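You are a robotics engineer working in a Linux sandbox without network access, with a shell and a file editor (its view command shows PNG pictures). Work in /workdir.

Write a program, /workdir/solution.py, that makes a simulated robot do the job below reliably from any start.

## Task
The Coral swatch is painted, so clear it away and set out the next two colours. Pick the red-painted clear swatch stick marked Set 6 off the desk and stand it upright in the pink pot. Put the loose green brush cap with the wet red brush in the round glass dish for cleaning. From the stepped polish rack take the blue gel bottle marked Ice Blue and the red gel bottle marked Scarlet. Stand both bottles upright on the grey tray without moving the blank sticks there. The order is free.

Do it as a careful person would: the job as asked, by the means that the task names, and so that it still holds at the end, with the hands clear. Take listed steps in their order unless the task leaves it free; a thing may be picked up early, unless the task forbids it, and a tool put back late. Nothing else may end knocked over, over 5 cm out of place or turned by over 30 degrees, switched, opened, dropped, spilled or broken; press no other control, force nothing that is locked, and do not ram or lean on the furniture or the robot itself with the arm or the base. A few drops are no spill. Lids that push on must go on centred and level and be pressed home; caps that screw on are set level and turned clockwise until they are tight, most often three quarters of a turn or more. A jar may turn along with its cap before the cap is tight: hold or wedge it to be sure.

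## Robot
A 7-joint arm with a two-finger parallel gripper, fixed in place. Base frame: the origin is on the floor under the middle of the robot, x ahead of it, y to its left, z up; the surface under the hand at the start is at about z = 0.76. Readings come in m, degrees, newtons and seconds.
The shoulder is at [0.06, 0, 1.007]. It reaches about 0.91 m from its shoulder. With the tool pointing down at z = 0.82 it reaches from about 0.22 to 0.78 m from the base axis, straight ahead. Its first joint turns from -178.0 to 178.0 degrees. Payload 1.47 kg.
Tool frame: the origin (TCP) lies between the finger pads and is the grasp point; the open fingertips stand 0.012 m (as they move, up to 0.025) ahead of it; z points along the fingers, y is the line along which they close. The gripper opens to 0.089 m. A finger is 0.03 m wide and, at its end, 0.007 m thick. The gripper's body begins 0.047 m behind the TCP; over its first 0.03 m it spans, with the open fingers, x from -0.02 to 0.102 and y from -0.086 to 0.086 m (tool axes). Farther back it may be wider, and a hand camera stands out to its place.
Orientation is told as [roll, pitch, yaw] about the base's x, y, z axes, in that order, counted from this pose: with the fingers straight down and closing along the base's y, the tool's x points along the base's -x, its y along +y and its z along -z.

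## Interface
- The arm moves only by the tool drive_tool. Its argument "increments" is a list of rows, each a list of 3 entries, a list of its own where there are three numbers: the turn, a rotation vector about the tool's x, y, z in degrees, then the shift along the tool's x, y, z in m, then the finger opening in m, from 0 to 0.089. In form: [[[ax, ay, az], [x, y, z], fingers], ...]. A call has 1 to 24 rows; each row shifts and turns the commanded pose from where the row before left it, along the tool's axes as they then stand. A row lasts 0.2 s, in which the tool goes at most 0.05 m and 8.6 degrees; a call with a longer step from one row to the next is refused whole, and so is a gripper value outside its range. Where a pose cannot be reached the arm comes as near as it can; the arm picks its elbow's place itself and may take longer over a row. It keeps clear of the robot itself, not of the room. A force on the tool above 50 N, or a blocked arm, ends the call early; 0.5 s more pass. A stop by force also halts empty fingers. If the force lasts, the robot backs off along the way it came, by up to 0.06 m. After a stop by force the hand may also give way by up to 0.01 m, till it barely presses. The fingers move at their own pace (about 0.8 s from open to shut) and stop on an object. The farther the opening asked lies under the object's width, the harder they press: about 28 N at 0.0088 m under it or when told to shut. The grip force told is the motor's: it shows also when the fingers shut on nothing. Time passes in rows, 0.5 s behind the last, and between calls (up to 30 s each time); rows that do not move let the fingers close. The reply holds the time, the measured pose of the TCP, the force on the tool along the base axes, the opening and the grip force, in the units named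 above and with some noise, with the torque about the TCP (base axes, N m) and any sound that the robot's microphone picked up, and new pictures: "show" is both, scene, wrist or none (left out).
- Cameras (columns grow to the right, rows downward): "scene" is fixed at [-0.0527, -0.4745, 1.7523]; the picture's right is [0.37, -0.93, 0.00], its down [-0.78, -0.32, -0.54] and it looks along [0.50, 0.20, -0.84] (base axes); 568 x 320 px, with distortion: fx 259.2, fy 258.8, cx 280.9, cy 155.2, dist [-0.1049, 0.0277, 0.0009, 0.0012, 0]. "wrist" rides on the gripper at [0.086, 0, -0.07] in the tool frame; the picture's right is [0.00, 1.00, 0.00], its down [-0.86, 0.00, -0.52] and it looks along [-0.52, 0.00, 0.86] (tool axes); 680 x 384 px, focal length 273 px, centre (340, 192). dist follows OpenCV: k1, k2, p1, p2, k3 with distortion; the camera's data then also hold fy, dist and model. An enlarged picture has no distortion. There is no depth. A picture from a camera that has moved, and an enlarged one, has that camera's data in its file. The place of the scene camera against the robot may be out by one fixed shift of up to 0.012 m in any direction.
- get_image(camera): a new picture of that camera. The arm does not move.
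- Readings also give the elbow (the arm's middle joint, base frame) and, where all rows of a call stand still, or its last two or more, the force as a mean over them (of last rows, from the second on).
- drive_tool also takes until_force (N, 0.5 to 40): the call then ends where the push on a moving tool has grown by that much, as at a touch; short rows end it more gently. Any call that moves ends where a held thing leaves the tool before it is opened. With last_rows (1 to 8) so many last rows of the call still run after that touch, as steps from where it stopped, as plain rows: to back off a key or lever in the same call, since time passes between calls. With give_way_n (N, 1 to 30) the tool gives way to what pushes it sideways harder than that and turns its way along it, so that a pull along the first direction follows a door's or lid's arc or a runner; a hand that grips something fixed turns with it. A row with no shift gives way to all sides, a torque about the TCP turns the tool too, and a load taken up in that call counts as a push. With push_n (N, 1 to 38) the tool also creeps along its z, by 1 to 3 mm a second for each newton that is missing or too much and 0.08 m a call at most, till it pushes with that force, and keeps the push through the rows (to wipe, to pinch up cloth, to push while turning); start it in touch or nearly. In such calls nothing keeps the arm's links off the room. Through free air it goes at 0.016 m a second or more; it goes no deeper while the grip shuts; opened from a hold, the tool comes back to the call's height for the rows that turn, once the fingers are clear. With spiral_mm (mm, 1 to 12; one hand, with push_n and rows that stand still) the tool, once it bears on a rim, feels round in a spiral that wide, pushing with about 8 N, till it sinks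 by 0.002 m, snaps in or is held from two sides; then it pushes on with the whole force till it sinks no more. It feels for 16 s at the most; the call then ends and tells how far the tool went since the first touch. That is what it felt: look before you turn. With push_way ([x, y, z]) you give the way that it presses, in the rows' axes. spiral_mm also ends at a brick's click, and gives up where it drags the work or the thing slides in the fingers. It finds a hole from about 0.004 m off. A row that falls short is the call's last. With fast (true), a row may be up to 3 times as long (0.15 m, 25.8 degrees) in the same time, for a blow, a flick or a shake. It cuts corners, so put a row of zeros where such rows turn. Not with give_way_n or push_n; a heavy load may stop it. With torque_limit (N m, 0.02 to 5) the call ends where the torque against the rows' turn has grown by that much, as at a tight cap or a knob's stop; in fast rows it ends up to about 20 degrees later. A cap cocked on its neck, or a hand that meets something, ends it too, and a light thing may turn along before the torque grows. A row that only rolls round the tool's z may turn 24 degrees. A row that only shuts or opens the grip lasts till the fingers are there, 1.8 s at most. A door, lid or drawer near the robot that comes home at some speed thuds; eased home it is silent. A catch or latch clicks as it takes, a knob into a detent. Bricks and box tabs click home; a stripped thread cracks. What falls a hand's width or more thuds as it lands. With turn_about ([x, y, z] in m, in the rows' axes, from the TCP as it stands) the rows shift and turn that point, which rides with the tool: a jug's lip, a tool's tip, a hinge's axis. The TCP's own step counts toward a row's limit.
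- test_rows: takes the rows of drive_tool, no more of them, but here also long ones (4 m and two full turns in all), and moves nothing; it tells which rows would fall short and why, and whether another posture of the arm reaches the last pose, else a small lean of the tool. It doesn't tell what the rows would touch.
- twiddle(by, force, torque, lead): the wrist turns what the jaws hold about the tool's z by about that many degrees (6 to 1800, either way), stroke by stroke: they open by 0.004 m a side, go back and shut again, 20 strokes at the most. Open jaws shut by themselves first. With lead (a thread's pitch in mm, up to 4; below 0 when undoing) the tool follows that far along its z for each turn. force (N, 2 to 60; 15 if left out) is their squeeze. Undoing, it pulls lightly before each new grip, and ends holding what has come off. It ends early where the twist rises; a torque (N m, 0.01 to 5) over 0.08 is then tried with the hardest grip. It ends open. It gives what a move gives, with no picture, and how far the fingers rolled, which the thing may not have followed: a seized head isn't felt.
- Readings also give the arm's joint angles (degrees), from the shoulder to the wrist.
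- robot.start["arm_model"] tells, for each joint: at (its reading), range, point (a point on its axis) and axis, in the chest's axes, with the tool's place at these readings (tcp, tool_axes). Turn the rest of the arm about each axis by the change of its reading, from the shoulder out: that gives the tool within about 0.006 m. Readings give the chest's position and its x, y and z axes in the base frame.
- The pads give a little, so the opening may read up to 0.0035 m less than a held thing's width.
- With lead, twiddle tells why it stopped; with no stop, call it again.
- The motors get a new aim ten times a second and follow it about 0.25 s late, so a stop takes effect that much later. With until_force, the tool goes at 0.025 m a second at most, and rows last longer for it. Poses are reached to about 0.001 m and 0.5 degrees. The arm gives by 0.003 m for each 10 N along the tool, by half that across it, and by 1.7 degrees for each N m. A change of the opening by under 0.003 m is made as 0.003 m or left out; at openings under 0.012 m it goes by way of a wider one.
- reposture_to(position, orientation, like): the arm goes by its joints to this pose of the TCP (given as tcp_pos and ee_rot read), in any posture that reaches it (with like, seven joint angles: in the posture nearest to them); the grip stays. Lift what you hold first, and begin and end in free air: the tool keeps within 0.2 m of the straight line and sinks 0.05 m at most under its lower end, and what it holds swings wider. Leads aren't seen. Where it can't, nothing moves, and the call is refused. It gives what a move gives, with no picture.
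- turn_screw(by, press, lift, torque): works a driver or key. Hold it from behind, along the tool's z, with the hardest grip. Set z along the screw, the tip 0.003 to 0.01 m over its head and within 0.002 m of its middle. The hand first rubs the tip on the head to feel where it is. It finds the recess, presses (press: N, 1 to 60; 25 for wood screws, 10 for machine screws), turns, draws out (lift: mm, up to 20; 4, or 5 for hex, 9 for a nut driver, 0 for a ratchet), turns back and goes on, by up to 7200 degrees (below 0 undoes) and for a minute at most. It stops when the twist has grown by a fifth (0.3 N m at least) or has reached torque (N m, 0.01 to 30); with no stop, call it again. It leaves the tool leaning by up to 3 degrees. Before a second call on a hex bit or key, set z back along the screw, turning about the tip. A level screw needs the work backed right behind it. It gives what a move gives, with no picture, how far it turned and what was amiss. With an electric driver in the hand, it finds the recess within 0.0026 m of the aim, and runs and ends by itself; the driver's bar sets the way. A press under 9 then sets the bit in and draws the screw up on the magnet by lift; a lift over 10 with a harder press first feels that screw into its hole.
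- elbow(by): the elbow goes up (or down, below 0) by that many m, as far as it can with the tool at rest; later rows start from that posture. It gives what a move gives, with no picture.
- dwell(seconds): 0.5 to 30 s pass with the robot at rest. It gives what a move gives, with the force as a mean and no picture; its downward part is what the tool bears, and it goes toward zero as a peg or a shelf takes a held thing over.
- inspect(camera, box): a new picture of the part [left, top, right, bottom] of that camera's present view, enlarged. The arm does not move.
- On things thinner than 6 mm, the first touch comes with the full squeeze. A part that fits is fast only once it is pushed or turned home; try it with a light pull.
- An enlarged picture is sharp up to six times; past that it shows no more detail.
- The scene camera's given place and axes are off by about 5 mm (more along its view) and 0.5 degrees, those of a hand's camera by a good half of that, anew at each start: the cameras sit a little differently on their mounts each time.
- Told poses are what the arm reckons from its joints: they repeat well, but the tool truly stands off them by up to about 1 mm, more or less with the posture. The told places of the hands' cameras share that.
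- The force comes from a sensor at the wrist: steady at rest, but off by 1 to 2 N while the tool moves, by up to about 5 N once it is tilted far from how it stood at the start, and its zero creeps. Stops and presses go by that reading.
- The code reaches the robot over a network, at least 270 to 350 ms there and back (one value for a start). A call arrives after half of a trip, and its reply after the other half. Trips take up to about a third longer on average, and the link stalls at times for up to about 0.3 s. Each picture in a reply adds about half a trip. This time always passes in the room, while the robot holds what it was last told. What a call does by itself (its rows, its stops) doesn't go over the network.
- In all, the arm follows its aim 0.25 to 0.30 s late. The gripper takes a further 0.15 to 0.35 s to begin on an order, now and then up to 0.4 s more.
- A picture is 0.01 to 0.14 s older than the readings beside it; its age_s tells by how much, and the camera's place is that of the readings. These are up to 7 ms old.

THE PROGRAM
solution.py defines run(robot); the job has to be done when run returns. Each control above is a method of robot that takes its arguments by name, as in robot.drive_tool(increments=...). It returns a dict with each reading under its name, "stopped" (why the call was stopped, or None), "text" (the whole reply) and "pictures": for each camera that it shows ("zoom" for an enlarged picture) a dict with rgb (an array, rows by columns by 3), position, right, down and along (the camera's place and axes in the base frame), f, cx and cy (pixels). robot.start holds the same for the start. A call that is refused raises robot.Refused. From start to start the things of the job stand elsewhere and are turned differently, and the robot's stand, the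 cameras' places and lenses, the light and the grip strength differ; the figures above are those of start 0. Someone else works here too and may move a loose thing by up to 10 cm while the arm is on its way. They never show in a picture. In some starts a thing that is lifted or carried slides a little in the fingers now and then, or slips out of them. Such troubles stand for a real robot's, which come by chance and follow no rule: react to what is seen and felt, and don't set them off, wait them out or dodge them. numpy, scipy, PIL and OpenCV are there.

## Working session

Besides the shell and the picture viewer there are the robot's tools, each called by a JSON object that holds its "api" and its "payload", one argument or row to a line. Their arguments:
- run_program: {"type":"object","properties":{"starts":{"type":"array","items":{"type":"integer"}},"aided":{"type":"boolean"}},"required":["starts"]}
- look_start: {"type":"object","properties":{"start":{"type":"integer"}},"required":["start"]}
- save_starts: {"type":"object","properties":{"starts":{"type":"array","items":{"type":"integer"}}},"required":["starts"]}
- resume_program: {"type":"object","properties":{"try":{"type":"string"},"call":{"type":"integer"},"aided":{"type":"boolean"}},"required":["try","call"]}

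Start 0 reads:
clock: 0.0
tcp_pos: [0.2627, -0.3194, 1.1107]
ee_rot: [-0.1, -0.1, -0.1]
contact_force: [0.0, 0.0, 0.0]
torque: [0.0, 0.0, 0.0]
width: 0.0887
finger_force: 0.0
joint angles: [-57.2, -18.8, -0.3, 112.4, -0.1, 86.3, 122.6]
elbow: [0.0359, 0.038, 1.3011]
chest position: [-0.0, 0.0001, 1.0069]
chest axes: [[1.0, -0.0002, 0.0], [0.0002, 1.0, 0.0], [0.0, 0.0, 1.0]]
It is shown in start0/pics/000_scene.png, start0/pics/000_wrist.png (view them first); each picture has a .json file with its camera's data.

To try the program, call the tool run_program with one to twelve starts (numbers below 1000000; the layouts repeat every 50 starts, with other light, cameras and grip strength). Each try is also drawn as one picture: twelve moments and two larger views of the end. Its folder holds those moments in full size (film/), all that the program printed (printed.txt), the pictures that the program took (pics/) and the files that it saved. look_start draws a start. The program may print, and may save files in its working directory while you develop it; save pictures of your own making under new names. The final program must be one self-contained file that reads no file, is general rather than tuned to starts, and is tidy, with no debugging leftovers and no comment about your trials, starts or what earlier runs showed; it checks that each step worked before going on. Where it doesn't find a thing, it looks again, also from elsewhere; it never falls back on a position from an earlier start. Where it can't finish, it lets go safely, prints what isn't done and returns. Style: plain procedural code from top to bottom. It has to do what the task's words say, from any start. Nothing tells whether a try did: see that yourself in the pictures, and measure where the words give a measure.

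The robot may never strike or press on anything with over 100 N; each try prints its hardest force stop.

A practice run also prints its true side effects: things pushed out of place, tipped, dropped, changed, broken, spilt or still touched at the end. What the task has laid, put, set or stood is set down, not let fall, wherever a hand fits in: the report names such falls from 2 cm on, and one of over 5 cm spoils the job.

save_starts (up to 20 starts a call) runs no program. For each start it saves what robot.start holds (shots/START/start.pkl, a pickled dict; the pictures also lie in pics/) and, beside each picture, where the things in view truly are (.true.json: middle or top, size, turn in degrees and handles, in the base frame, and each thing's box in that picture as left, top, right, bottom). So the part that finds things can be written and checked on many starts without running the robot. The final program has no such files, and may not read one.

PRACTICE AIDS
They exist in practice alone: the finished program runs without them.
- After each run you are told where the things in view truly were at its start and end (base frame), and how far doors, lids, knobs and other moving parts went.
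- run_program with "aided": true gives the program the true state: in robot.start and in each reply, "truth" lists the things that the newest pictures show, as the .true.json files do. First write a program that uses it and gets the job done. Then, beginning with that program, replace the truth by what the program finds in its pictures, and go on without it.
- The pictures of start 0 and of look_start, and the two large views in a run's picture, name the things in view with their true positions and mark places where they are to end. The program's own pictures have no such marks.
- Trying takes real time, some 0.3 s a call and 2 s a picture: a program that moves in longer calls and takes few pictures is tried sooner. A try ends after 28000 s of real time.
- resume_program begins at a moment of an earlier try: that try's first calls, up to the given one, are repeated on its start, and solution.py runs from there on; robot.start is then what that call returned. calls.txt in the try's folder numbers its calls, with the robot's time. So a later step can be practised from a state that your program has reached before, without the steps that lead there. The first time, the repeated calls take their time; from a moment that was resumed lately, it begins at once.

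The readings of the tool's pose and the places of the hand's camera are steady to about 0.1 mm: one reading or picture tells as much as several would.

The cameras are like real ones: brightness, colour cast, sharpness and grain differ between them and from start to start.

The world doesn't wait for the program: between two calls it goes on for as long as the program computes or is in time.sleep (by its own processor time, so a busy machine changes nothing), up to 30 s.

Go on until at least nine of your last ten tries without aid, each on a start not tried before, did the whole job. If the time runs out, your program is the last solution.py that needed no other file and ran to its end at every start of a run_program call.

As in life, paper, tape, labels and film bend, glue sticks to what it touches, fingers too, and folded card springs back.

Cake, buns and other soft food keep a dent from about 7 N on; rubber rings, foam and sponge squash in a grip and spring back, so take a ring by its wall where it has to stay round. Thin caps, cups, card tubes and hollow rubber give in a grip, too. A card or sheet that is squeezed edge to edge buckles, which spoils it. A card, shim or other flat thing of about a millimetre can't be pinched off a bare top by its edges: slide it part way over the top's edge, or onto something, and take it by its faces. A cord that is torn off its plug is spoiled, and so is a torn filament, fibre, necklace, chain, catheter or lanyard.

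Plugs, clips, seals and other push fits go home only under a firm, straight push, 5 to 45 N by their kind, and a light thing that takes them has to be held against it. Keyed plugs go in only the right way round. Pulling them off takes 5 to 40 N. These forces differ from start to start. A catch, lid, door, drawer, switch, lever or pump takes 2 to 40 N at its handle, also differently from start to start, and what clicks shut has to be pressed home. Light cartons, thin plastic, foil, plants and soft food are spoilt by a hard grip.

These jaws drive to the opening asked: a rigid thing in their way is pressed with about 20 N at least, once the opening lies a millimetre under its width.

```bash
cd /workdir; ls -laR . | head -50; cat start0/pics/*.json; nproc; free -g; python3 -c "import cv2, scipy, numpy, sys; print(cv2.__version__, scipy.__version__, numpy.__version__, sys.version)"; pip list 2>/dev/null
```

```text
.:
total 16
drwxr-xr-x  4 agent agent 4096 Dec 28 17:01 .
drwxr-xr-x 22 root  root  4096 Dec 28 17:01 ..
drwxr-xr-x  2 agent agent 4096 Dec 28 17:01 pics
drwxr-xr-x  3 agent agent 4096 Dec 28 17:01 start0

./pics:
total 8
drwxr-xr-x 2 agent agent 4096 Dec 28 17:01 .
drwxr-xr-x 4 agent agent 4096 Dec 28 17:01 ..

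./start0:
total 12
drwxr-xr-x 3 agent agent 4096 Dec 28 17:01 .
drwxr-xr-x 4 agent agent 4096 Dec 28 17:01 ..
drwxr-xr-x 2 agent agent 4096 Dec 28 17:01 pics

./start0/pics:
total 600
drwxr-xr-x 2 agent agent   4096 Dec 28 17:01 .
drwxr-xr-x 3 agent agent   4096 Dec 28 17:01 ..
-rw-r--r-- 1 agent agent    278 Jan  1  1970 000_scene.json
-rw-r--r-- 1 agent agent 234660 Jan  1  1970 000_scene.png
-rw-r--r-- 1 agent agent    198 Jan  1  1970 000_wrist.json
-rw-r--r-- 1 agent agent 356660 Jan  1  1970 000_wrist.png
{"position": [-0.0527, -0.4745, 1.7523], "right": [0.3746, -0.9272, 0.0], "down": [-0.7799, -0.3151, -0.5408], "along": [0.5014, 0.2026, -0.8412], "f": 259.2, "cx": 280.9, "cy": 155.2, "fy": 258.8, "dist": [-0.1049, 0.0277, 0.0009, 0.0012, 0], "model": "radial", "age_s": 0.098}{"position": [0.1766, -0.3184, 1.1811], "right": [0.0026, 1.0, -0.0039], "down": [0.8559, -0.0002, 0.5173], "along": [0.5171, -0.0048, -0.8559], "f": 273.2, "cx": 340.0, "cy": 192.0, "age_s": 0.048}2
               total        used        free      shared  buff/cache   available
Mem:               3           0           3           0           0           3
Swap:              0           0           0
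4.12.0 1.16.1 2.3.5 3.13.15 (main, Aug  5 2026, 12:25:43) [GCC 15.3.0]
```

View /workdir/start0/pics/000_scene.png

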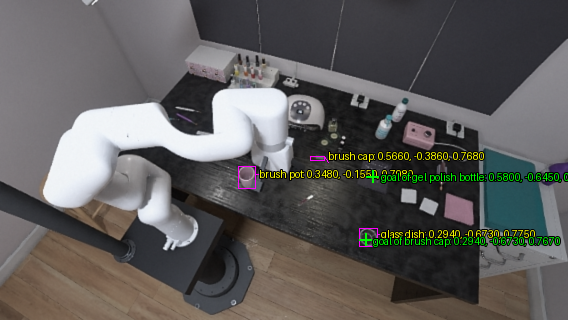

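View /workdir/start0/pics/000_wrist.png

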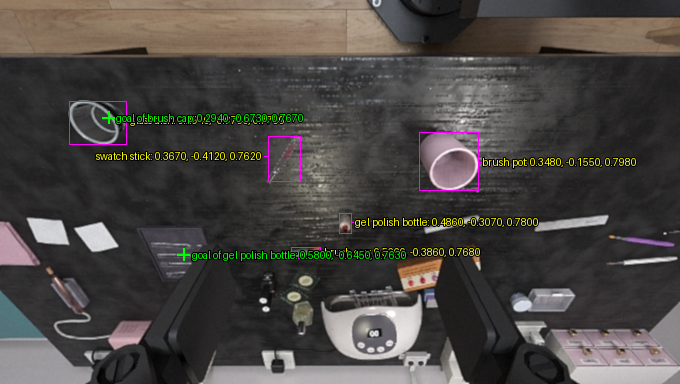

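{"api": "save_starts", "payload": {
  "starts": [0,1,2,3,4,5,6,7,8,9,10,11,12,13,14,15,16,17,18,19]
}}

```text
shots/0: start.pkl, pics/000_scene.true.json, pics/000_wrist.true.json
shots/1: start.pkl, pics/000_scene.true.json, pics/000_wrist.true.json
shots/2: start.pkl, pics/000_scene.true.json, pics/000_wrist.true.json
shots/3: start.pkl, pics/000_scene.true.json, pics/000_wrist.true.json
shots/4: start.pkl, pics/000_scene.true.json, pics/000_wrist.true.json
shots/5: start.pkl, pics/000_scene.true.json, pics/000_wrist.true.json
shots/6: start.pkl, pics/000_scene.true.json, pics/000_wrist.true.json
shots/7: start.pkl, pics/000_scene.true.json, pics/000_wrist.true.json
shots/8: start.pkl, pics/000_scene.true.json, pics/000_wrist.true.json
shots/9: start.pkl, pics/000_scene.true.json, pics/000_wrist.true.json
shots/10: start.pkl, pics/000_scene.true.json, pics/000_wrist.true.json
shots/11: start.pkl, pics/000_scene.true.json, pics/000_wrist.true.json
shots/12: start.pkl, pics/000_scene.true.json, pics/000_wrist.true.json
shots/13: start.pkl, pics/000_scene.true.json, pics/000_wrist.true.json
shots/14: start.pkl, pics/000_scene.true.json, pics/000_wrist.true.json
shots/15: start.pkl, pics/000_scene.true.json, pics/000_wrist.true.json
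shots/16: start.pkl, pics/000_scene.true.json, pics/000_wrist.true.json
shots/17: start.pkl, pics/000_scene.true.json, pics/000_wrist.true.json
shots/18: start.pkl, pics/000_scene.true.json, pics/000_wrist.true.json
shots/19: start.pkl, pics/000_scene.true.json, pics/000_wrist.true.json
```

{"api": "look_start", "payload": {
  "start": 1
}}

```text
clock: 0.0
tcp_pos: [0.2033, -0.3562, 1.1084]
ee_rot: [0.1, 0.0, 0.0]
contact_force: [0.0, 0.0, 0.0]
torque: [0.0, 0.0, 0.0]
width: 0.0887
finger_force: 0.1
joint angles: [-67.9, -17.7, -0.2, 111.7, 0.0, 86.0, 111.9]
elbow: [0.045, 0.036, 1.302]
chest position: [0.0001, -0.0, 1.0069]
chest axes: [[1.0, -0.0002, 0.0], [0.0002, 1.0, 0.0], [0.0, 0.0, 1.0]]
pictures: runs/002_start1/pics/000_scene.png, runs/002_start1/pics/000_wrist.png
```

```bash
cd /workdir; cat shots/0/pics/*.true.json; echo; python3 -c "
import pickle
d=pickle.load(open('shots/0/start.pkl','rb'))
for k,v in d.items():
    if k=='pictures':
        for c,p in v.items():
            print(c,{a:(b if a!='rgb' else b.shape) for a,b in p.items()})
    else: print(k,':',v)
"; ls shots/0/pics
```

```text
{"time_s": 0.0, "things": [{"name": "swatch stick", "centre": [0.367, -0.412, 0.762], "size": [0.1, 0.01, 0.003], "yaw": -35.0, "tilt": 0, "foot_top_z": [0.76, 0.763]}, {"name": "brush pot", "centre": [0.348, -0.155, 0.798], "size": [0.066, 0.063, 0.075], "yaw": -79.0, "tilt": 0, "foot_top_z": [0.76, 0.835], "box": [238, 166, 255, 188]}, {"name": "swatch tray", "top": [0.58, -0.645, 0.763], "size": [0.116, 0.14], "yaw": -90.0}, {"name": "brush cap", "centre": [0.566, -0.386, 0.768], "size": [0.015, 0.015, 0.06], "yaw": 16.0, "tilt": 90, "foot_top_z": [0.76, 0.775], "box": [310, 156, 324, 160]}, {"name": "glass dish", "centre": [0.294, -0.673, 0.775], "size": [0.064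, 0.061, 0.031], "yaw": 95.0, "tilt": 0, "foot_top_z": [0.76, 0.791], "box": [359, 228, 377, 246]}, {"name": "gel polish bottle", "centre": [0.486, -0.307, 0.78], "size": [0.022, 0.016, 0.04], "yaw": -140.0, "tilt": 0, "foot_top_z": [0.76, 0.8]}]}{"time_s": 0.0, "things": [{"name": "swatch stick", "centre": [0.367, -0.412, 0.762], "size": [0.1, 0.01, 0.003], "yaw": -35.0, "tilt": 0, "foot_top_z": [0.76, 0.763], "box": [268, 136, 300, 181]}, {"name": "brush pot", "centre": [0.348, -0.155, 0.798], "size": [0.066, 0.063, 0.075], "yaw": -79.0, "tilt": 0, "foot_top_z": [0.76, 0.835], "box": [419, 132, 478, 190]}, {"name": "swatch tray", "top": [0.58, -0.645, 0.763], "size": [0.116, 0.14], "yaw": -90.0}, {"name": "brush cap", "centre": [0.566, -0.386, 0.768], "size": [0.015, 0.015, 0.06], "yaw": 16.0, "tilt": 90, "foot_top_z": [0.76, 0.775], "box": [291, 247, 320, 258]}, {"name": "glass dish", "centre": [0.294, -0.673, 0.775], "size": [0.064, 0.061, 0.031], "yaw": 95.0, "tilt": 0, "foot_top_z": [0.76, 0.791], "box": [69, 101, 126, 144]}, {"name": "gel polish bottle", "centre": [0.486, -0.307, 0.78], "size": [0.022, 0.016, 0.04], "yaw": -140.0, "tilt": 0, "foot_top_z": [0.76, 0.8], "box": [339, 213, 351, 233]}]}
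stopped : None
text : clock: 0.0
tcp_pos: [0.2627, -0.3194, 1.1107]
ee_rot: [-0.1, -0.1, -0.1]
contact_force: [0.0, 0.0, 0.0]
torque: [0.0, 0.0, 0.0]
width: 0.0887
finger_force: 0.0
joint angles: [-57.2, -18.8, -0.3, 112.4, -0.1, 86.3, 122.6]
elbow: [0.0359, 0.038, 1.3011]
chest position: [-0.0, 0.0001, 1.0069]
chest axes: [[1.0, -0.0002, 0.0], [0.0002, 1.0, 0.0], [0.0, 0.0, 1.0]]
clock : 0.0
tcp_pos : [0.2627, -0.3194, 1.1107]
ee_rot : [-0.1, -0.1, -0.1]
contact_force : [0.0, 0.0, 0.0]
torque : [0.0, 0.0, 0.0]
width : 0.0887
finger_force : 0.0
joint angles : [-57.2, -18.8, -0.3, 112.4, -0.1, 86.3, 122.6]
elbow : [0.0359, 0.038, 1.3011]
chest position : [-0.0, 0.0001, 1.0069]
chest axes : [[1.0, -0.0002, 0.0], [0.0002, 1.0, 0.0], [0.0, 0.0, 1.0]]
scene {'position': array([-0.0527, -0.4745,  1.7523]), 'right': array([ 0.3746, -0.9272,  0.    ]), 'down': array([-0.7799, -0.3151, -0.5408]), 'along': array([ 0.5014,  0.2026, -0.8412]), 'f': 259.2, 'cx': 280.9, 'cy': 155.2, 'fy': 258.8, 'dist': array([-0.1049,  0.0277,  0.0009,  0.0012,  0.    ]), 'model': 'radial', 'age_s': 0.098, 'rgb': (320, 568, 3)}
wrist {'position': array([ 0.1766, -0.3184,  1.1811]), 'right': array([ 0.0026,  1.    , -0.0039]), 'down': array([ 8.559e-01, -2.000e-04,  5.173e-01]), 'along': array([ 0.5171, -0.0048, -0.8559]), 'f': 273.2, 'cx': 340.0, 'cy': 192.0, 'age_s': 0.048, 'rgb': (384, 680, 3)}
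arm_model : {'at': [-57.22, -18.82, -0.29, 112.36, -0.1, 86.34, 122.57], 'range': [[-175.0, 175.0], [-116.0, 118.0], [-175.0, 175.0], [-3.0, 181.0], [-175.0, 175.0], [-95.0, 178.0], [-175.0, 175.0]], 'point': [[0.06, 0.0, 0.0], [0.06, 0.0, 0.0], [0.0088, 0.0795, 0.2773], [0.0355, 0.0375, 0.2943], [0.2217, -0.2549, 0.3505], [0.2217, -0.2549, 0.3505], [0.2627, -0.3191, 0.2536]], 'axis': [[0.0, 0.0, 1.0], [0.8408, 0.5414, 0.0], [-0.1746, 0.2712, 0.9466], [0.8434, 0.5374, 0.0016], [0.5364, -0.8417, -0.0618], [0.8433, 0.5374, -0.0001], [0.0011, -0.0018, -1.0]], 'slides': [False, False, False, False, False, False, False], 'tcp': [0.2628, -0.3194, 0.1038], 'tool_axes': [[-1.0, 0.0011, -0.0011], [0.0011, 1.0, -0.0018], [0.0011, -0.0018, -1.0]]}
000_scene.json
000_scene.png
000_scene.true.json
000_wrist.json
000_wrist.png
000_wrist.true.json
```

View /workdir/runs/002_start1/pics/000_scene.png

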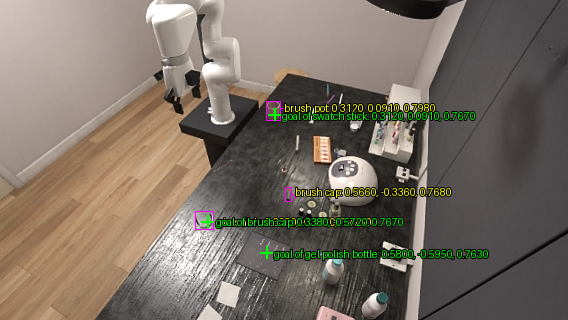

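View /workdir/runs/002_start1/pics/000_wrist.png

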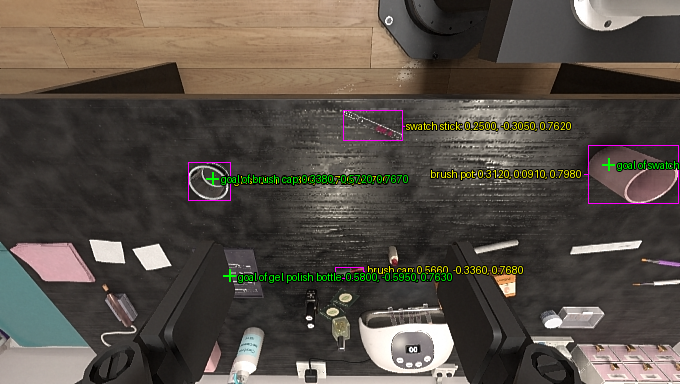

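```bash
cd /workdir; mkdir -p dev; cat > dev/tab.py <<'E'
import json,pickle,sys,glob,os
import numpy as np
for s in sorted(int(os.path.basename(p)) for p in glob.glob('shots/*')):
    d=pickle.load(open(f'shots/{s}/start.pkl','rb'))
    seen={}
    for c in ('scene','wrist'):
        for t in json.load(open(f'shots/{s}/pics/000_{c}.true.json'))['things']:
            key=(t['name'],tuple(t.get('centre',t.get('top'))))
            seen[key]=t
    print('==',s,d['tcp_pos'],'scene',d['pictures']['scene']['position'],d['pictures']['scene']['f'],d['pictures']['scene']['rgb'].shape,'wf',d['pictures']['wrist']['f'],d['pictures']['wrist']['rgb'].shape,'chest',d['chest position'])
    for k,t in sorted(seen.items()):
        print('   ',k[0],k[1],t['size'],t['yaw'],t.get('tilt'),t.get('foot_top_z'))
E
python3 dev/tab.py
cat > dev/mont.py <<'E'
import sys,pickle,cv2,numpy as np
cam=sys.argv[1]; ss=[int(a) for a in sys.argv[3:]]
ims=[]
for s in ss:
    d=pickle.load(open(f'shots/{s}/start.pkl','rb'))
    im=d['pictures'][cam]['rgb'][:,:,::-1].copy()
    cv2.putText(im,str(s),(5,20),0,0.7,(0,255,255),2)
    ims.append(im)
while len(ims)%3: ims.append(ims[0]*0)
cv2.imwrite(sys.argv[2],np.vstack([np.hstack(ims[i:i+3]) for i in range(0,len(ims),3)]))
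E
python3 dev/mont.py scene dev/m_scene.png 0 1 2 3 4 5 6 7 8 9 10 11; python3 dev/mont.py wrist dev/m_wrist.png 0 1 2 3 4 5 6 7 8
```

```text
== 0 [0.2627, -0.3194, 1.1107] scene [-0.0527 -0.4745  1.7523] 259.2 (320, 568, 3) wf 273.2 (384, 680, 3) chest [-0.0, 0.0001, 1.0069]
    brush cap (0.566, -0.386, 0.768) [0.015, 0.015, 0.06] 16.0 90 [0.76, 0.775]
    brush pot (0.348, -0.155, 0.798) [0.066, 0.063, 0.075] -79.0 0 [0.76, 0.835]
    gel polish bottle (0.486, -0.307, 0.78) [0.022, 0.016, 0.04] -140.0 0 [0.76, 0.8]
    glass dish (0.294, -0.673, 0.775) [0.064, 0.061, 0.031] 95.0 0 [0.76, 0.791]
    swatch stick (0.367, -0.412, 0.762) [0.1, 0.01, 0.003] -35.0 0 [0.76, 0.763]
    swatch tray (0.58, -0.645, 0.763) [0.116, 0.14] -90.0 None None
== 1 [0.2033, -0.3562, 1.1084] scene [ 0.7657 -0.9244  1.6259] 267.2 (320, 568, 3) wf 273.2 (384, 680, 3) chest [0.0001, -0.0, 1.0069]
    brush cap (0.566, -0.336, 0.768) [0.015, 0.015, 0.06] 16.0 90 [0.76, 0.775]
    brush pot (0.312, 0.091, 0.798) [0.066, 0.063, 0.075] -99.0 0 [0.76, 0.835]
    glass dish (0.338, -0.572, 0.775) [0.064, 0.061, 0.031] -35.0 0 [0.76, 0.791]
    swatch stick (0.25, -0.305, 0.762) [0.1, 0.01, 0.003] -113.0 0 [0.76, 0.763]
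    swatch tray (0.58, -0.595, 0.763) [0.116, 0.14] -90.0 None None
== 2 [0.3664, -0.2383, 1.1518] scene [0.8664 0.4532 1.5894] 286.5 (320, 568, 3) wf 273.2 (384, 680, 3) chest [-0.0, 0.0, 1.0071]
    brush cap (0.566, -0.336, 0.768) [0.015, 0.015, 0.06] 16.0 90 [0.76, 0.775]
    brush pot (0.35, -0.04, 0.798) [0.066, 0.063, 0.075] 111.0 0 [0.76, 0.835]
    gel polish bottle (0.515, -0.191, 0.78) [0.022, 0.016, 0.04] -37.0 0 [0.76, 0.8]
    gel polish bottle (0.84, 0.179, 0.785) [0.022, 0.016, 0.04] -121.0 0 [0.765, 0.805]
    gel polish bottle (0.908, 0.138, 0.817) [0.022, 0.016, 0.04] -106.0 0 [0.797, 0.837]
    glass dish (0.403, -0.383, 0.775) [0.064, 0.061, 0.031] 176.0 0 [0.76, 0.791]
    marker cap (0.517, -0.112, 0.766) [0.011, 0.012, 0.022] 17.0 90 [0.758, 0.773]
    marker pen (0.501, -0.061, 0.766) [0.012, 0.012, 0.118] 17.0 90 [0.758, 0.774]
    swatch stick (0.361, -0.22, 0.762) [0.1, 0.01, 0.003] -22.0 0 [0.76, 0.763]
    swatch tray (0.58, -0.595, 0.763) [0.116, 0.14] -90.0 None None
== 3 [0.3642, 0.1437, 1.0879] scene [ 0.0383 -0.7872  1.6978] 354.7 (320, 568, 3) wf 273.2 (384, 680, 3) chest [-0.0, -0.0001, 1.007]
    brush cap (0.566, -0.336, 0.768) [0.015, 0.015, 0.06] 16.0 90 [0.76, 0.775]
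    brush pot (0.246, -0.028, 0.798) [0.066, 0.063, 0.075] -140.0 0 [0.76, 0.835]
    emery board (0.5, 0.18, 0.762) [0.13, 0.02, 0.004] -82.0 0 [0.76, 0.764]
    gel brush (0.543, 0.34, 0.764) [0.008, 0.008, 0.142] -9.0 90 [0.759, 0.769]
    gel polish bottle (0.84, 0.179, 0.785) [0.022, 0.016, 0.04] -121.0 0 [0.765, 0.805]
    gel polish bottle (0.908, 0.138, 0.817) [0.022, 0.016, 0.04] -106.0 0 [0.797, 0.837]Traceback (most recent call last):
  File "/workdir/dev/tab.py", line 12, in <module>
    print('   ',k[0],k[1],t['size'],t['yaw'],t.get('tilt'),t.get('foot_top_z'))
                          ~^^^^^^^^
KeyError: 'size'
```

View /workdir/dev/m_scene.png

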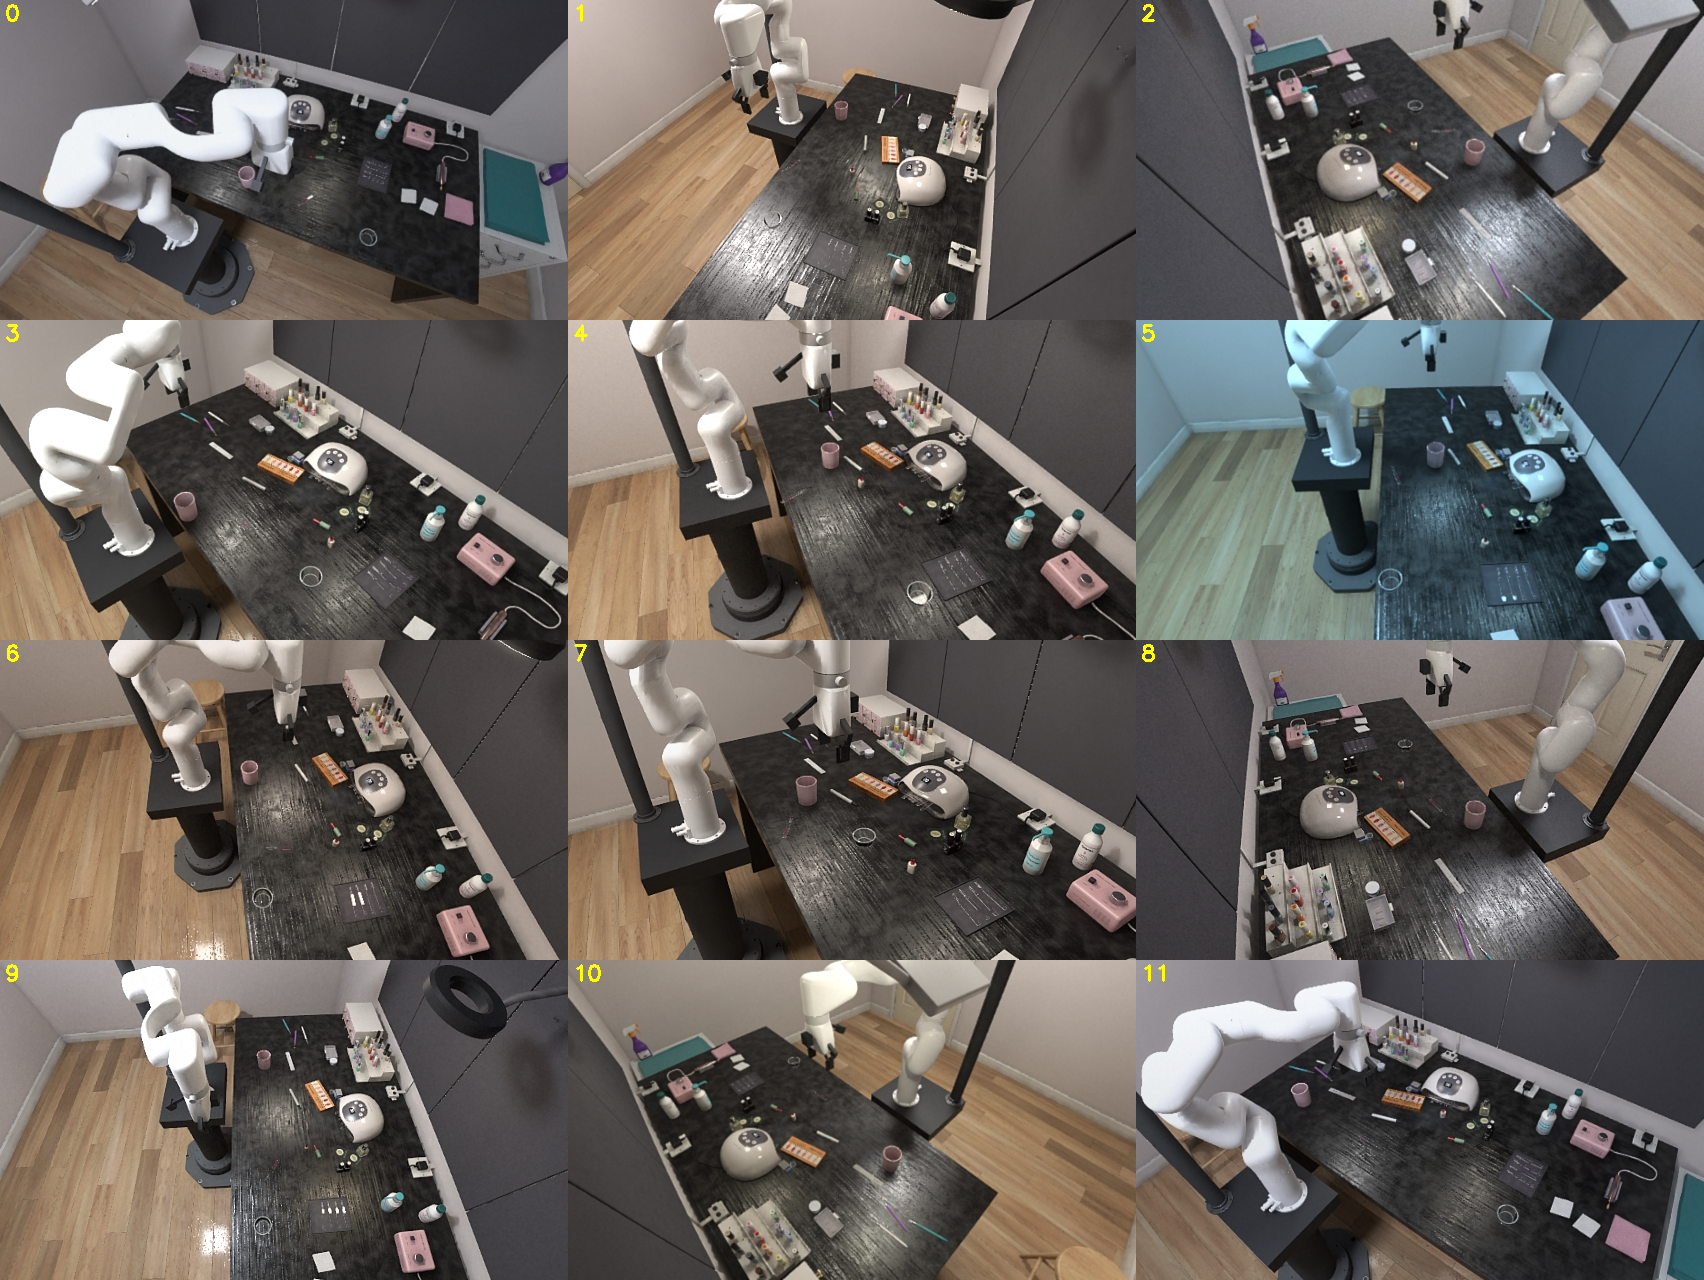

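View /workdir/dev/m_wrist.png

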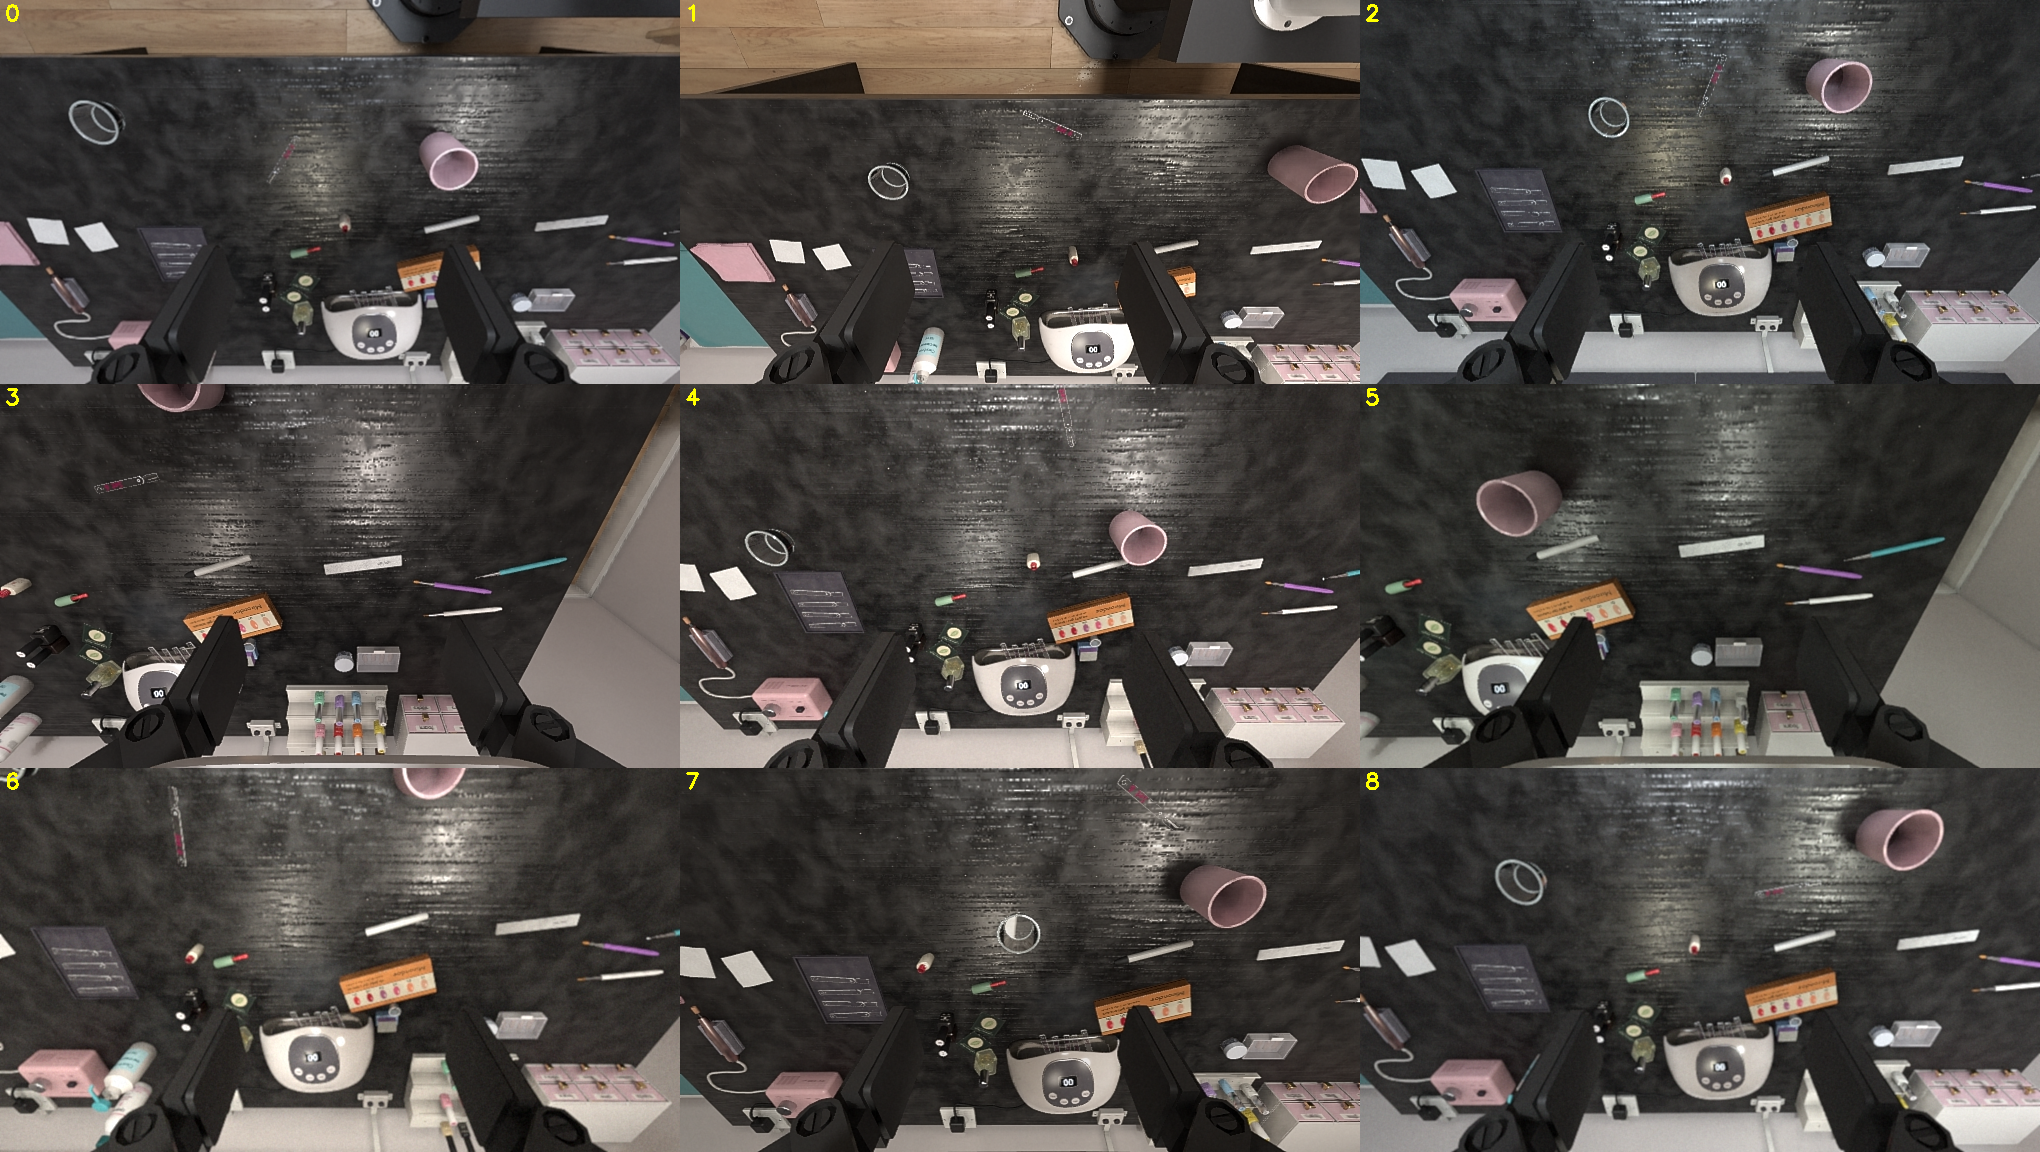

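```bash
cd /workdir; cat > dev/tab.py <<'E'
import json,pickle,sys,glob,os
import numpy as np
from collections import defaultdict
by=defaultdict(list)
for s in sorted(int(os.path.basename(p)) for p in glob.glob('shots/*')):
    d=pickle.load(open(f'shots/{s}/start.pkl','rb'))
    seen={}
    for c in ('scene','wrist'):
        for t in json.load(open(f'shots/{s}/pics/000_{c}.true.json'))['things']:
            key=(t['name'],tuple(t.get('centre',t.get('top',()))))
            seen[key]=t
    print('==',s,d['tcp_pos'],'scene',d['pictures']['scene']['position'],d['pictures']['scene']['f'],'wf',d['pictures']['wrist']['f'],'chest',d['chest position'], 'dist' in d['pictures']['wrist'])
    for k,t in sorted(seen.items()):
        t=dict(t); t.pop('box',None); t.pop('name')
        by[k[0]].append((s,t))
for n,l in by.items():
    print(n)
    g=defaultdict(list)
    for s,t in l: g[json.dumps(list(t.values()))].append(s)
    for k,v in g.items(): print('    ',v,k)
E
python3 dev/tab.py
```

```text
== 0 [0.2627, -0.3194, 1.1107] scene [-0.0527 -0.4745  1.7523] 259.2 wf 273.2 chest [-0.0, 0.0001, 1.0069] False
== 1 [0.2033, -0.3562, 1.1084] scene [ 0.7657 -0.9244  1.6259] 267.2 wf 273.2 chest [0.0001, -0.0, 1.0069] False
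== 2 [0.3664, -0.2383, 1.1518] scene [0.8664 0.4532 1.5894] 286.5 wf 273.2 chest [-0.0, 0.0, 1.0071] False
== 3 [0.3642, 0.1437, 1.0879] scene [ 0.0383 -0.7872  1.6978] 354.7 wf 273.2 chest [-0.0, -0.0001, 1.007] False
== 4 [0.3374, -0.2015, 1.1374] scene [ 0.1109 -0.9691  1.5508] 329.9 wf 273.2 chest [0.0, -0.0, 1.0069] False
== 5 [0.4104, 0.1454, 1.0698] scene [ 0.3087 -1.0115  1.5715] 313.3 wf 273.2 chest [0.0001, -0.0001, 1.007] False
== 6 [0.4065, -0.1424, 1.1083] scene [ 0.2805 -0.8268  1.7288] 300.5 wf 273.2 chest [0.0002, -0.0, 1.007] False
== 7 [0.3677, -0.281, 1.0825] scene [ 0.0531 -0.9783  1.4825] 374.5 wf 273.2 chest [-0.0002, -0.0001, 1.007] False
== 8 [0.3714, -0.2313, 1.1153] scene [0.7498 0.5753 1.5012] 290.0 wf 273.2 chest [0.0001, 0.0001, 1.0071] False
== 9 [0.1775, -0.3211, 1.0588] scene [ 0.3805 -0.8001  1.8127] 273.4 wf 273.2 chest [-0.0, -0.0, 1.0071] False
== 10 [0.4461, -0.1221, 1.0839] scene [0.879  0.5011 1.6222] 264.6 wf 273.2 chest [-0.0, 0.0, 1.007] False
== 11 [0.3853, -0.0685, 1.069] scene [-0.1037 -0.642   1.7111] 325.4 wf 273.2 chest [0.0003, -0.0, 1.0068] False
== 12 [0.2302, -0.3407, 1.1495] scene [-0.0028 -0.6227  1.7578] 341.7 wf 273.2 chest [0.0, -0.0, 1.0071] False
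== 13 [0.3811, -0.2627, 1.1408] scene [ 0.3172 -0.9431  1.7447] 289.3 wf 273.2 chest [-0.0001, 0.0, 1.0071] False
== 14 [0.4576, 0.0038, 1.0917] scene [-0.0361  0.6436  1.4995] 346.8 wf 273.2 chest [0.0002, -0.0001, 1.007] False
== 15 [0.3524, 0.1676, 1.086] scene [ 0.3761 -0.829   1.78  ] 287.2 wf 273.2 chest [0.0, 0.0001, 1.0069] False
== 16 [0.374, -0.0503, 1.1311] scene [ 0.5557 -0.9825  1.6839] 314.9 wf 273.2 chest [0.0, -0.0001, 1.0072] False
== 17 [0.3225, -0.3324, 1.1311] scene [ 0.2314 -0.9963  1.6056] 335.6 wf 273.2 chest [-0.0, -0.0, 1.0071] False
== 18 [0.4326, 0.0142, 1.1462] scene [0.7149 0.3681 1.738 ] 265.2 wf 273.2 chest [0.0, -0.0001, 1.0069] False
== 19 [0.3653, -0.0619, 1.156] scene [ 0.7803 -1.1028  1.5342] 312.5 wf 273.2 chest [0.0001, -0.0, 1.0071] False
brush cap
     [0, 12, 13, 19] [[0.566, -0.386, 0.768], [0.015, 0.015, 0.06], 16.0, 90, [0.76, 0.775]]
     [1, 2, 3, 4, 5, 6, 7, 8, 9, 10, 11, 14, 15, 16, 17, 18] [[0.566, -0.336, 0.768], [0.015, 0.015, 0.06], 16.0, 90, [0.76, 0.775]]
     [7] [[0.646, -0.421, 0.794], [0.015, 0.015, 0.06], -89.0, 0, [0.764, 0.824]]
     [7] [[0.673, -0.42, 0.794], [0.015, 0.015, 0.06], 3.0, 0, [0.764, 0.824]]
brush pot
     [0] [[0.348, -0.155, 0.798], [0.066, 0.063, 0.075], -79.0, 0, [0.76, 0.835]]
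     [1] [[0.312, 0.091, 0.798], [0.066, 0.063, 0.075], -99.0, 0, [0.76, 0.835]]
     [2] [[0.35, -0.04, 0.798], [0.066, 0.063, 0.075], 111.0, 0, [0.76, 0.835]]
     [3] [[0.246, -0.028, 0.798], [0.066, 0.063, 0.075], -140.0, 0, [0.76, 0.835]]
     [4] [[0.422, -0.017, 0.798], [0.066, 0.063, 0.075], 96.0, 0, [0.76, 0.835]]
     [5] [[0.42, -0.076, 0.798], [0.066, 0.063, 0.075], -173.0, 0, [0.76, 0.835]]
     [6] [[0.288, -0.048, 0.798], [0.066, 0.063, 0.075], -81.0, 0, [0.76, 0.835]]
     [7] [[0.393, -0.016, 0.798], [0.066, 0.063, 0.075], -81.0, 0, [0.76, 0.835]]
     [8] [[0.332, 0.022, 0.798], [0.066, 0.063, 0.075], 121.0, 0, [0.76, 0.835]]
     [9] [[0.367, 0.161, 0.798], [0.066, 0.063, 0.075], -133.0, 0, [0.76, 0.835]]
     [10] [[0.406, 0.204, 0.798], [0.066, 0.063, 0.075], 160.0, 0, [0.76, 0.835]]
     [11] [[0.376, 0.278, 0.798], [0.066, 0.063, 0.075], -87.0, 0, [0.76, 0.835]]
     [12] [[0.262, -0.199, 0.798], [0.066, 0.063, 0.075], 36.0, 0, [0.76, 0.835]]
     [13] [[0.308, 0.127, 0.798], [0.066, 0.063, 0.075], -106.0, 0, [0.76, 0.835]]
     [14] [[0.275, 0.242, 0.798], [0.066, 0.063, 0.075], -173.0, 0, [0.76, 0.835]]
     [15] [[0.425, 0.072, 0.798], [0.066, 0.063, 0.075], -124.0, 0, [0.76, 0.835]]
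     [16] [[0.299, 0.122, 0.798], [0.066, 0.063, 0.075], 35.0, 0, [0.76, 0.835]]
     [17] [[0.243, 0.02, 0.798], [0.066, 0.063, 0.075], 22.0, 0, [0.76, 0.835]]
     [18] [[0.368, 0.083, 0.798], [0.066, 0.063, 0.075], 132.0, 0, [0.76, 0.835]]
     [19] [[0.312, 0.174, 0.798], [0.066, 0.063, 0.075], 158.0, 0, [0.76, 0.835]]
gel polish bottle
     [0] [[0.486, -0.307, 0.78], [0.022, 0.016, 0.04], -140.0, 0, [0.76, 0.8]]
     [2] [[0.515, -0.191, 0.78], [0.022, 0.016, 0.04], -37.0, 0, [0.76, 0.8]]
     [2, 3, 5, 7, 8, 10, 11, 14, 15, 16, 17, 18] [[0.84, 0.179, 0.785], [0.022, 0.016, 0.04], -121.0, 0, [0.765, 0.805]]
     [2, 3, 4, 5, 7, 8, 10, 11, 14, 15, 16, 17, 18] [[0.908, 0.138, 0.817], [0.022, 0.016, 0.04], -106.0, 0, [0.797, 0.837]]
     [4] [[0.478, -0.177, 0.78], [0.022, 0.016, 0.04], 98.0, 0, [0.76, 0.8]]
     [6] [[0.549, -0.392, 0.78], [0.022, 0.016, 0.04], -38.0, 0, [0.76, 0.8]]
     [7] [[0.512, -0.436, 0.78], [0.022, 0.016, 0.04], 118.0, 0, [0.76, 0.8]]
     [8] [[0.5, -0.241, 0.78], [0.022, 0.016, 0.04], 163.0, 0, [0.76, 0.8]]
     [9] [[0.522, -0.321, 0.78], [0.022, 0.016, 0.04], -114.0, 0, [0.76, 0.8]]
     [10] [[0.541, -0.232, 0.78], [0.022, 0.016, 0.04], 44.0, 0, [0.76, 0.8]]
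     [11] [[0.64, -0.232, 0.78], [0.022, 0.016, 0.04], -51.0, 0, [0.76, 0.8]]
     [12, 19] [[0.908, 0.088, 0.817], [0.022, 0.016, 0.04], -106.0, 0, [0.797, 0.837]]
     [13] [[0.596, -0.25, 0.78], [0.022, 0.016, 0.04], 34.0, 0, [0.76, 0.8]]
     [17] [[0.534, -0.451, 0.78], [0.022, 0.016, 0.04], -104.0, 0, [0.76, 0.8]]
     [19] [[0.84, 0.129, 0.785], [0.022, 0.016, 0.04], -121.0, 0, [0.765, 0.805]]
glass dish
     [0] [[0.294, -0.673, 0.775], [0.064, 0.061, 0.031], 95.0, 0, [0.76, 0.791]]
     [1] [[0.338, -0.572, 0.775], [0.064, 0.061, 0.031], -35.0, 0, [0.76, 0.791]]
     [2] [[0.403, -0.383, 0.775], [0.064, 0.061, 0.031], 176.0, 0, [0.76, 0.791]]
     [3] [[0.406, -0.464, 0.775], [0.064, 0.061, 0.031], -162.0, 0, [0.76, 0.791]]
     [4] [[0.447, -0.623, 0.775], [0.064, 0.061, 0.031], 7.0, 0, [0.76, 0.791]]
     [5] [[0.252, -0.579, 0.775], [0.064, 0.061, 0.031], 142.0, 0, [0.76, 0.791]]
     [6] [[0.272, -0.543, 0.775], [0.064, 0.061, 0.031], 130.0, 0, [0.76, 0.791]]
     [7] [[0.456, -0.283, 0.775], [0.064, 0.061, 0.031], 96.0, 0, [0.76, 0.791]]
     [8] [[0.392, -0.492, 0.775], [0.064, 0.061, 0.031], 25.0, 0, [0.76, 0.791]]
     [9] [[0.33, -0.619, 0.775], [0.064, 0.061, 0.031], -147.0, 0, [0.76, 0.791]]
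     [10] [[0.315, -0.556, 0.775], [0.064, 0.061, 0.031], 14.0, 0, [0.76, 0.791]]
     [11] [[0.398, -0.619, 0.775], [0.064, 0.061, 0.031], -54.0, 0, [0.76, 0.791]]
     [12] [[0.423, -0.515, 0.775], [0.064, 0.061, 0.031], 2.0, 0, [0.76, 0.791]]
     [13] [[0.256, -0.56, 0.775], [0.064, 0.061, 0.031], 35.0, 0, [0.76, 0.791]]
     [14] [[0.335, -0.369, 0.775], [0.064, 0.061, 0.031], -81.0, 0, [0.76, 0.791]]
     [15] [[0.249, -0.272, 0.775], [0.064, 0.061, 0.031], -96.0, 0, [0.76, 0.791]]
     [16] [[0.323, -0.575, 0.775], [0.064, 0.061, 0.031], -7.0, 0, [0.76, 0.791]]
     [17] [[0.301, -0.237, 0.775], [0.064, 0.061, 0.031], 73.0, 0, [0.76, 0.791]]
     [18] [[0.398, -0.541, 0.775], [0.064, 0.061, 0.031], 39.0, 0, [0.76, 0.791]]
     [19] [[0.299, -0.311, 0.775], [0.064, 0.061, 0.031], 171.0, 0, [0.76, 0.791]]
swatch stick
     [0] [[0.367, -0.412, 0.762], [0.1, 0.01, 0.003], -35.0, 0, [0.76, 0.763]]
     [1] [[0.25, -0.305, 0.762], [0.1, 0.01, 0.003], -113.0, 0, [0.76, 0.763]]
     [2] [[0.361, -0.22, 0.762], [0.1, 0.01, 0.003], -22.0, 0, [0.76, 0.763]]
     [3] [[0.367, -0.164, 0.762], [0.1, 0.01, 0.003], 101.0, 0, [0.76, 0.763]]
     [4] [[0.247, -0.138, 0.762], [0.1, 0.01, 0.003], 18.0, 0, [0.76, 0.763]]
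     [6] [[0.358, -0.372, 0.762], [0.1, 0.01, 0.003], 171.0, 0, [0.76, 0.763]]
     [7] [[0.289, -0.117, 0.762], [0.1, 0.01, 0.003], 57.0, 0, [0.76, 0.763]]
     [8] [[0.411, -0.094, 0.762], [0.1, 0.01, 0.003], 101.0, 0, [0.76, 0.763]]
     [9] [[0.378, -0.399, 0.762], [0.1, 0.01, 0.003], -125.0, 0, [0.76, 0.763]]
     [10] [[0.364, -0.278, 0.762], [0.1, 0.01, 0.003], -86.0, 0, [0.76, 0.763]]
     [11] [[0.365, -0.074, 0.762], [0.1, 0.01, 0.003], -108.0, 0, [0.76, 0.763]]
     [12] [[0.3, -0.38, 0.762], [0.1, 0.01, 0.003], -134.0, 0, [0.76, 0.763]]
     [13] [[0.359, -0.307, 0.762], [0.1, 0.01, 0.003], -16.0, 0, [0.76, 0.763]]
     [14] [[0.365, -0.232, 0.762], [0.1, 0.01, 0.003], 127.0, 0, [0.76, 0.763]]
     [16] [[0.32, -0.296, 0.762], [0.1, 0.01, 0.003], -107.0, 0, [0.76, 0.763]]
     [17] [[0.373, -0.153, 0.762], [0.1, 0.01, 0.003], 168.0, 0, [0.76, 0.763]]
     [18] [[0.308, -0.27, 0.762], [0.1, 0.01, 0.003], -25.0, 0, [0.76, 0.763]]
     [19] [[0.424, -0.343, 0.762], [0.1, 0.01, 0.003], -115.0, 0, [0.76, 0.763]]
swatch tray
     [0, 12, 13, 19] [[0.58, -0.645, 0.763], [0.116, 0.14], -90.0]
     [1, 2, 3, 4, 5, 6, 7, 8, 9, 10, 11, 14, 15, 16, 17, 18] [[0.58, -0.595, 0.763], [0.116, 0.14], -90.0]
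marker cap
     [2, 3, 4, 5, 6, 7, 8, 10, 11, 14, 16, 18] [[0.517, -0.112, 0.766], [0.011, 0.012, 0.022], 17.0, 90, [0.758, 0.773]]
     [13, 19] [[0.517, -0.162, 0.766], [0.011, 0.012, 0.022], 17.0, 90, [0.758, 0.773]]
marker pen
     [2, 3, 4, 5, 6, 7, 8, 10, 11, 14, 15, 16, 18] [[0.501, -0.061, 0.766], [0.012, 0.012, 0.118], 17.0, 90, [0.758, 0.774]]
     [13, 19] [[0.5, -0.111, 0.766], [0.012, 0.012, 0.118], 17.0, 90, [0.758, 0.774]]
emery board
     [3, 5, 11, 14, 15, 18] [[0.5, 0.18, 0.762], [0.13, 0.02, 0.004], -82.0, 0, [0.76, 0.764]]
gel brush
     [3, 5, 15] [[0.543, 0.34, 0.764], [0.008, 0.008, 0.142], -9.0, 90, [0.759, 0.769]]
gel polish box lid
     [3, 5, 6, 7, 8, 10, 11, 14, 16, 18] [[0.614, -0.058, 0.779], [[0.581, -0.069, 0.779]], "turns", [-0.31, 0.95, 0.0], [0.651, -0.046, 0.779], -0.0, [0.0, 150.0]]
gel polish box
     [5, 6, 10, 11, 14, 16, 18] [[0.616, -0.057, 0.769], [0.162, 0.073, 0.019], -72.0, 0, [0.76, 0.779]]
jar lid
     [5] [[0.72, 0.15, 0.781], [0.038, 0.04, 0.01], -90.0, 0, [0.776, 0.786]]
liner brush
     [5] [[0.6, 0.367, 0.764], [0.008, 0.008, 0.146], 7.0, 90, [0.759, 0.769]]
nail tip case
     [5] [[0.72, 0.22, 0.769], [0.085, 0.055, 0.018], -90.0, 0, [0.76, 0.778]]
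nail tip case lid
     [5] [[0.719, 0.22, 0.779], [[0.689, 0.22, 0.779]], "turns", [0.0, 1.0, 0.0], [0.748, 0.22, 0.779], -0.0, [0.0, 115.0]]
low heat key
     [6] [[0.757, -0.221, 0.851], [[0.757, -0.222, 0.853]], "slides", [0.2, 0.18, -0.96], -0.0, [0.0, 0.002]]
     [10] [[0.757, -0.222, 0.851], [[0.757, -0.222, 0.853]], "slides", [0.2, 0.18, -0.96], -0.0, [0.0, 0.002]]
mixing cup
     [6] [[0.679, -0.038, 0.768], [0.022, 0.022, 0.016], -90.0, 0, [0.76, 0.776]]
     [10, 11, 14] [[0.679, -0.039, 0.768], [0.022, 0.022, 0.016], -90.0, 0, [0.76, 0.776]]
sixty second key
     [6] [[0.768, -0.2, 0.855], [[0.768, -0.201, 0.857]], "slides", [0.09, 0.06, -0.99], -0.0, [0.0, 0.002]]
ten second key
     [6] [[0.751, -0.161, 0.851], [[0.75, -0.161, 0.853]], "slides", [0.24, -0.13, -0.96], -0.0, [0.0, 0.002]]
     [10, 11, 14] [[0.751, -0.162, 0.851], [[0.75, -0.161, 0.853]], "slides", [0.24, -0.13, -0.96], -0.0, [0.0, 0.002]]
thirty second key
     [6] [[0.766, -0.179, 0.855], [[0.766, -0.179, 0.857]], "slides", [0.1, -0.04, -0.99], -0.0, [0.0, 0.002]]
     [10] [[0.766, -0.18, 0.855], [[0.766, -0.18, 0.857]], "slides", [0.1, -0.04, -0.99], -0.0, [0.0, 0.002]]
base coat bottle
     [7] [[0.646, -0.421, 0.78], [0.027, 0.027, 0.04], -89.0, 0, [0.76, 0.8]]
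business card
     [7] [[0.667, -0.346, 0.76], [0.052, 0.054, 0.0], -120.0, 0, [0.76, 0.76]]
nail buffer
     [11, 14] [[0.708, -0.052, 0.779], [0.036, 0.027, 0.013], -87.0, 0, [0.773, 0.786]]
     [14] [[0.704, -0.051, 0.766], [0.042, 0.027, 0.013], -86.0, 0, [0.76, 0.773]]
```

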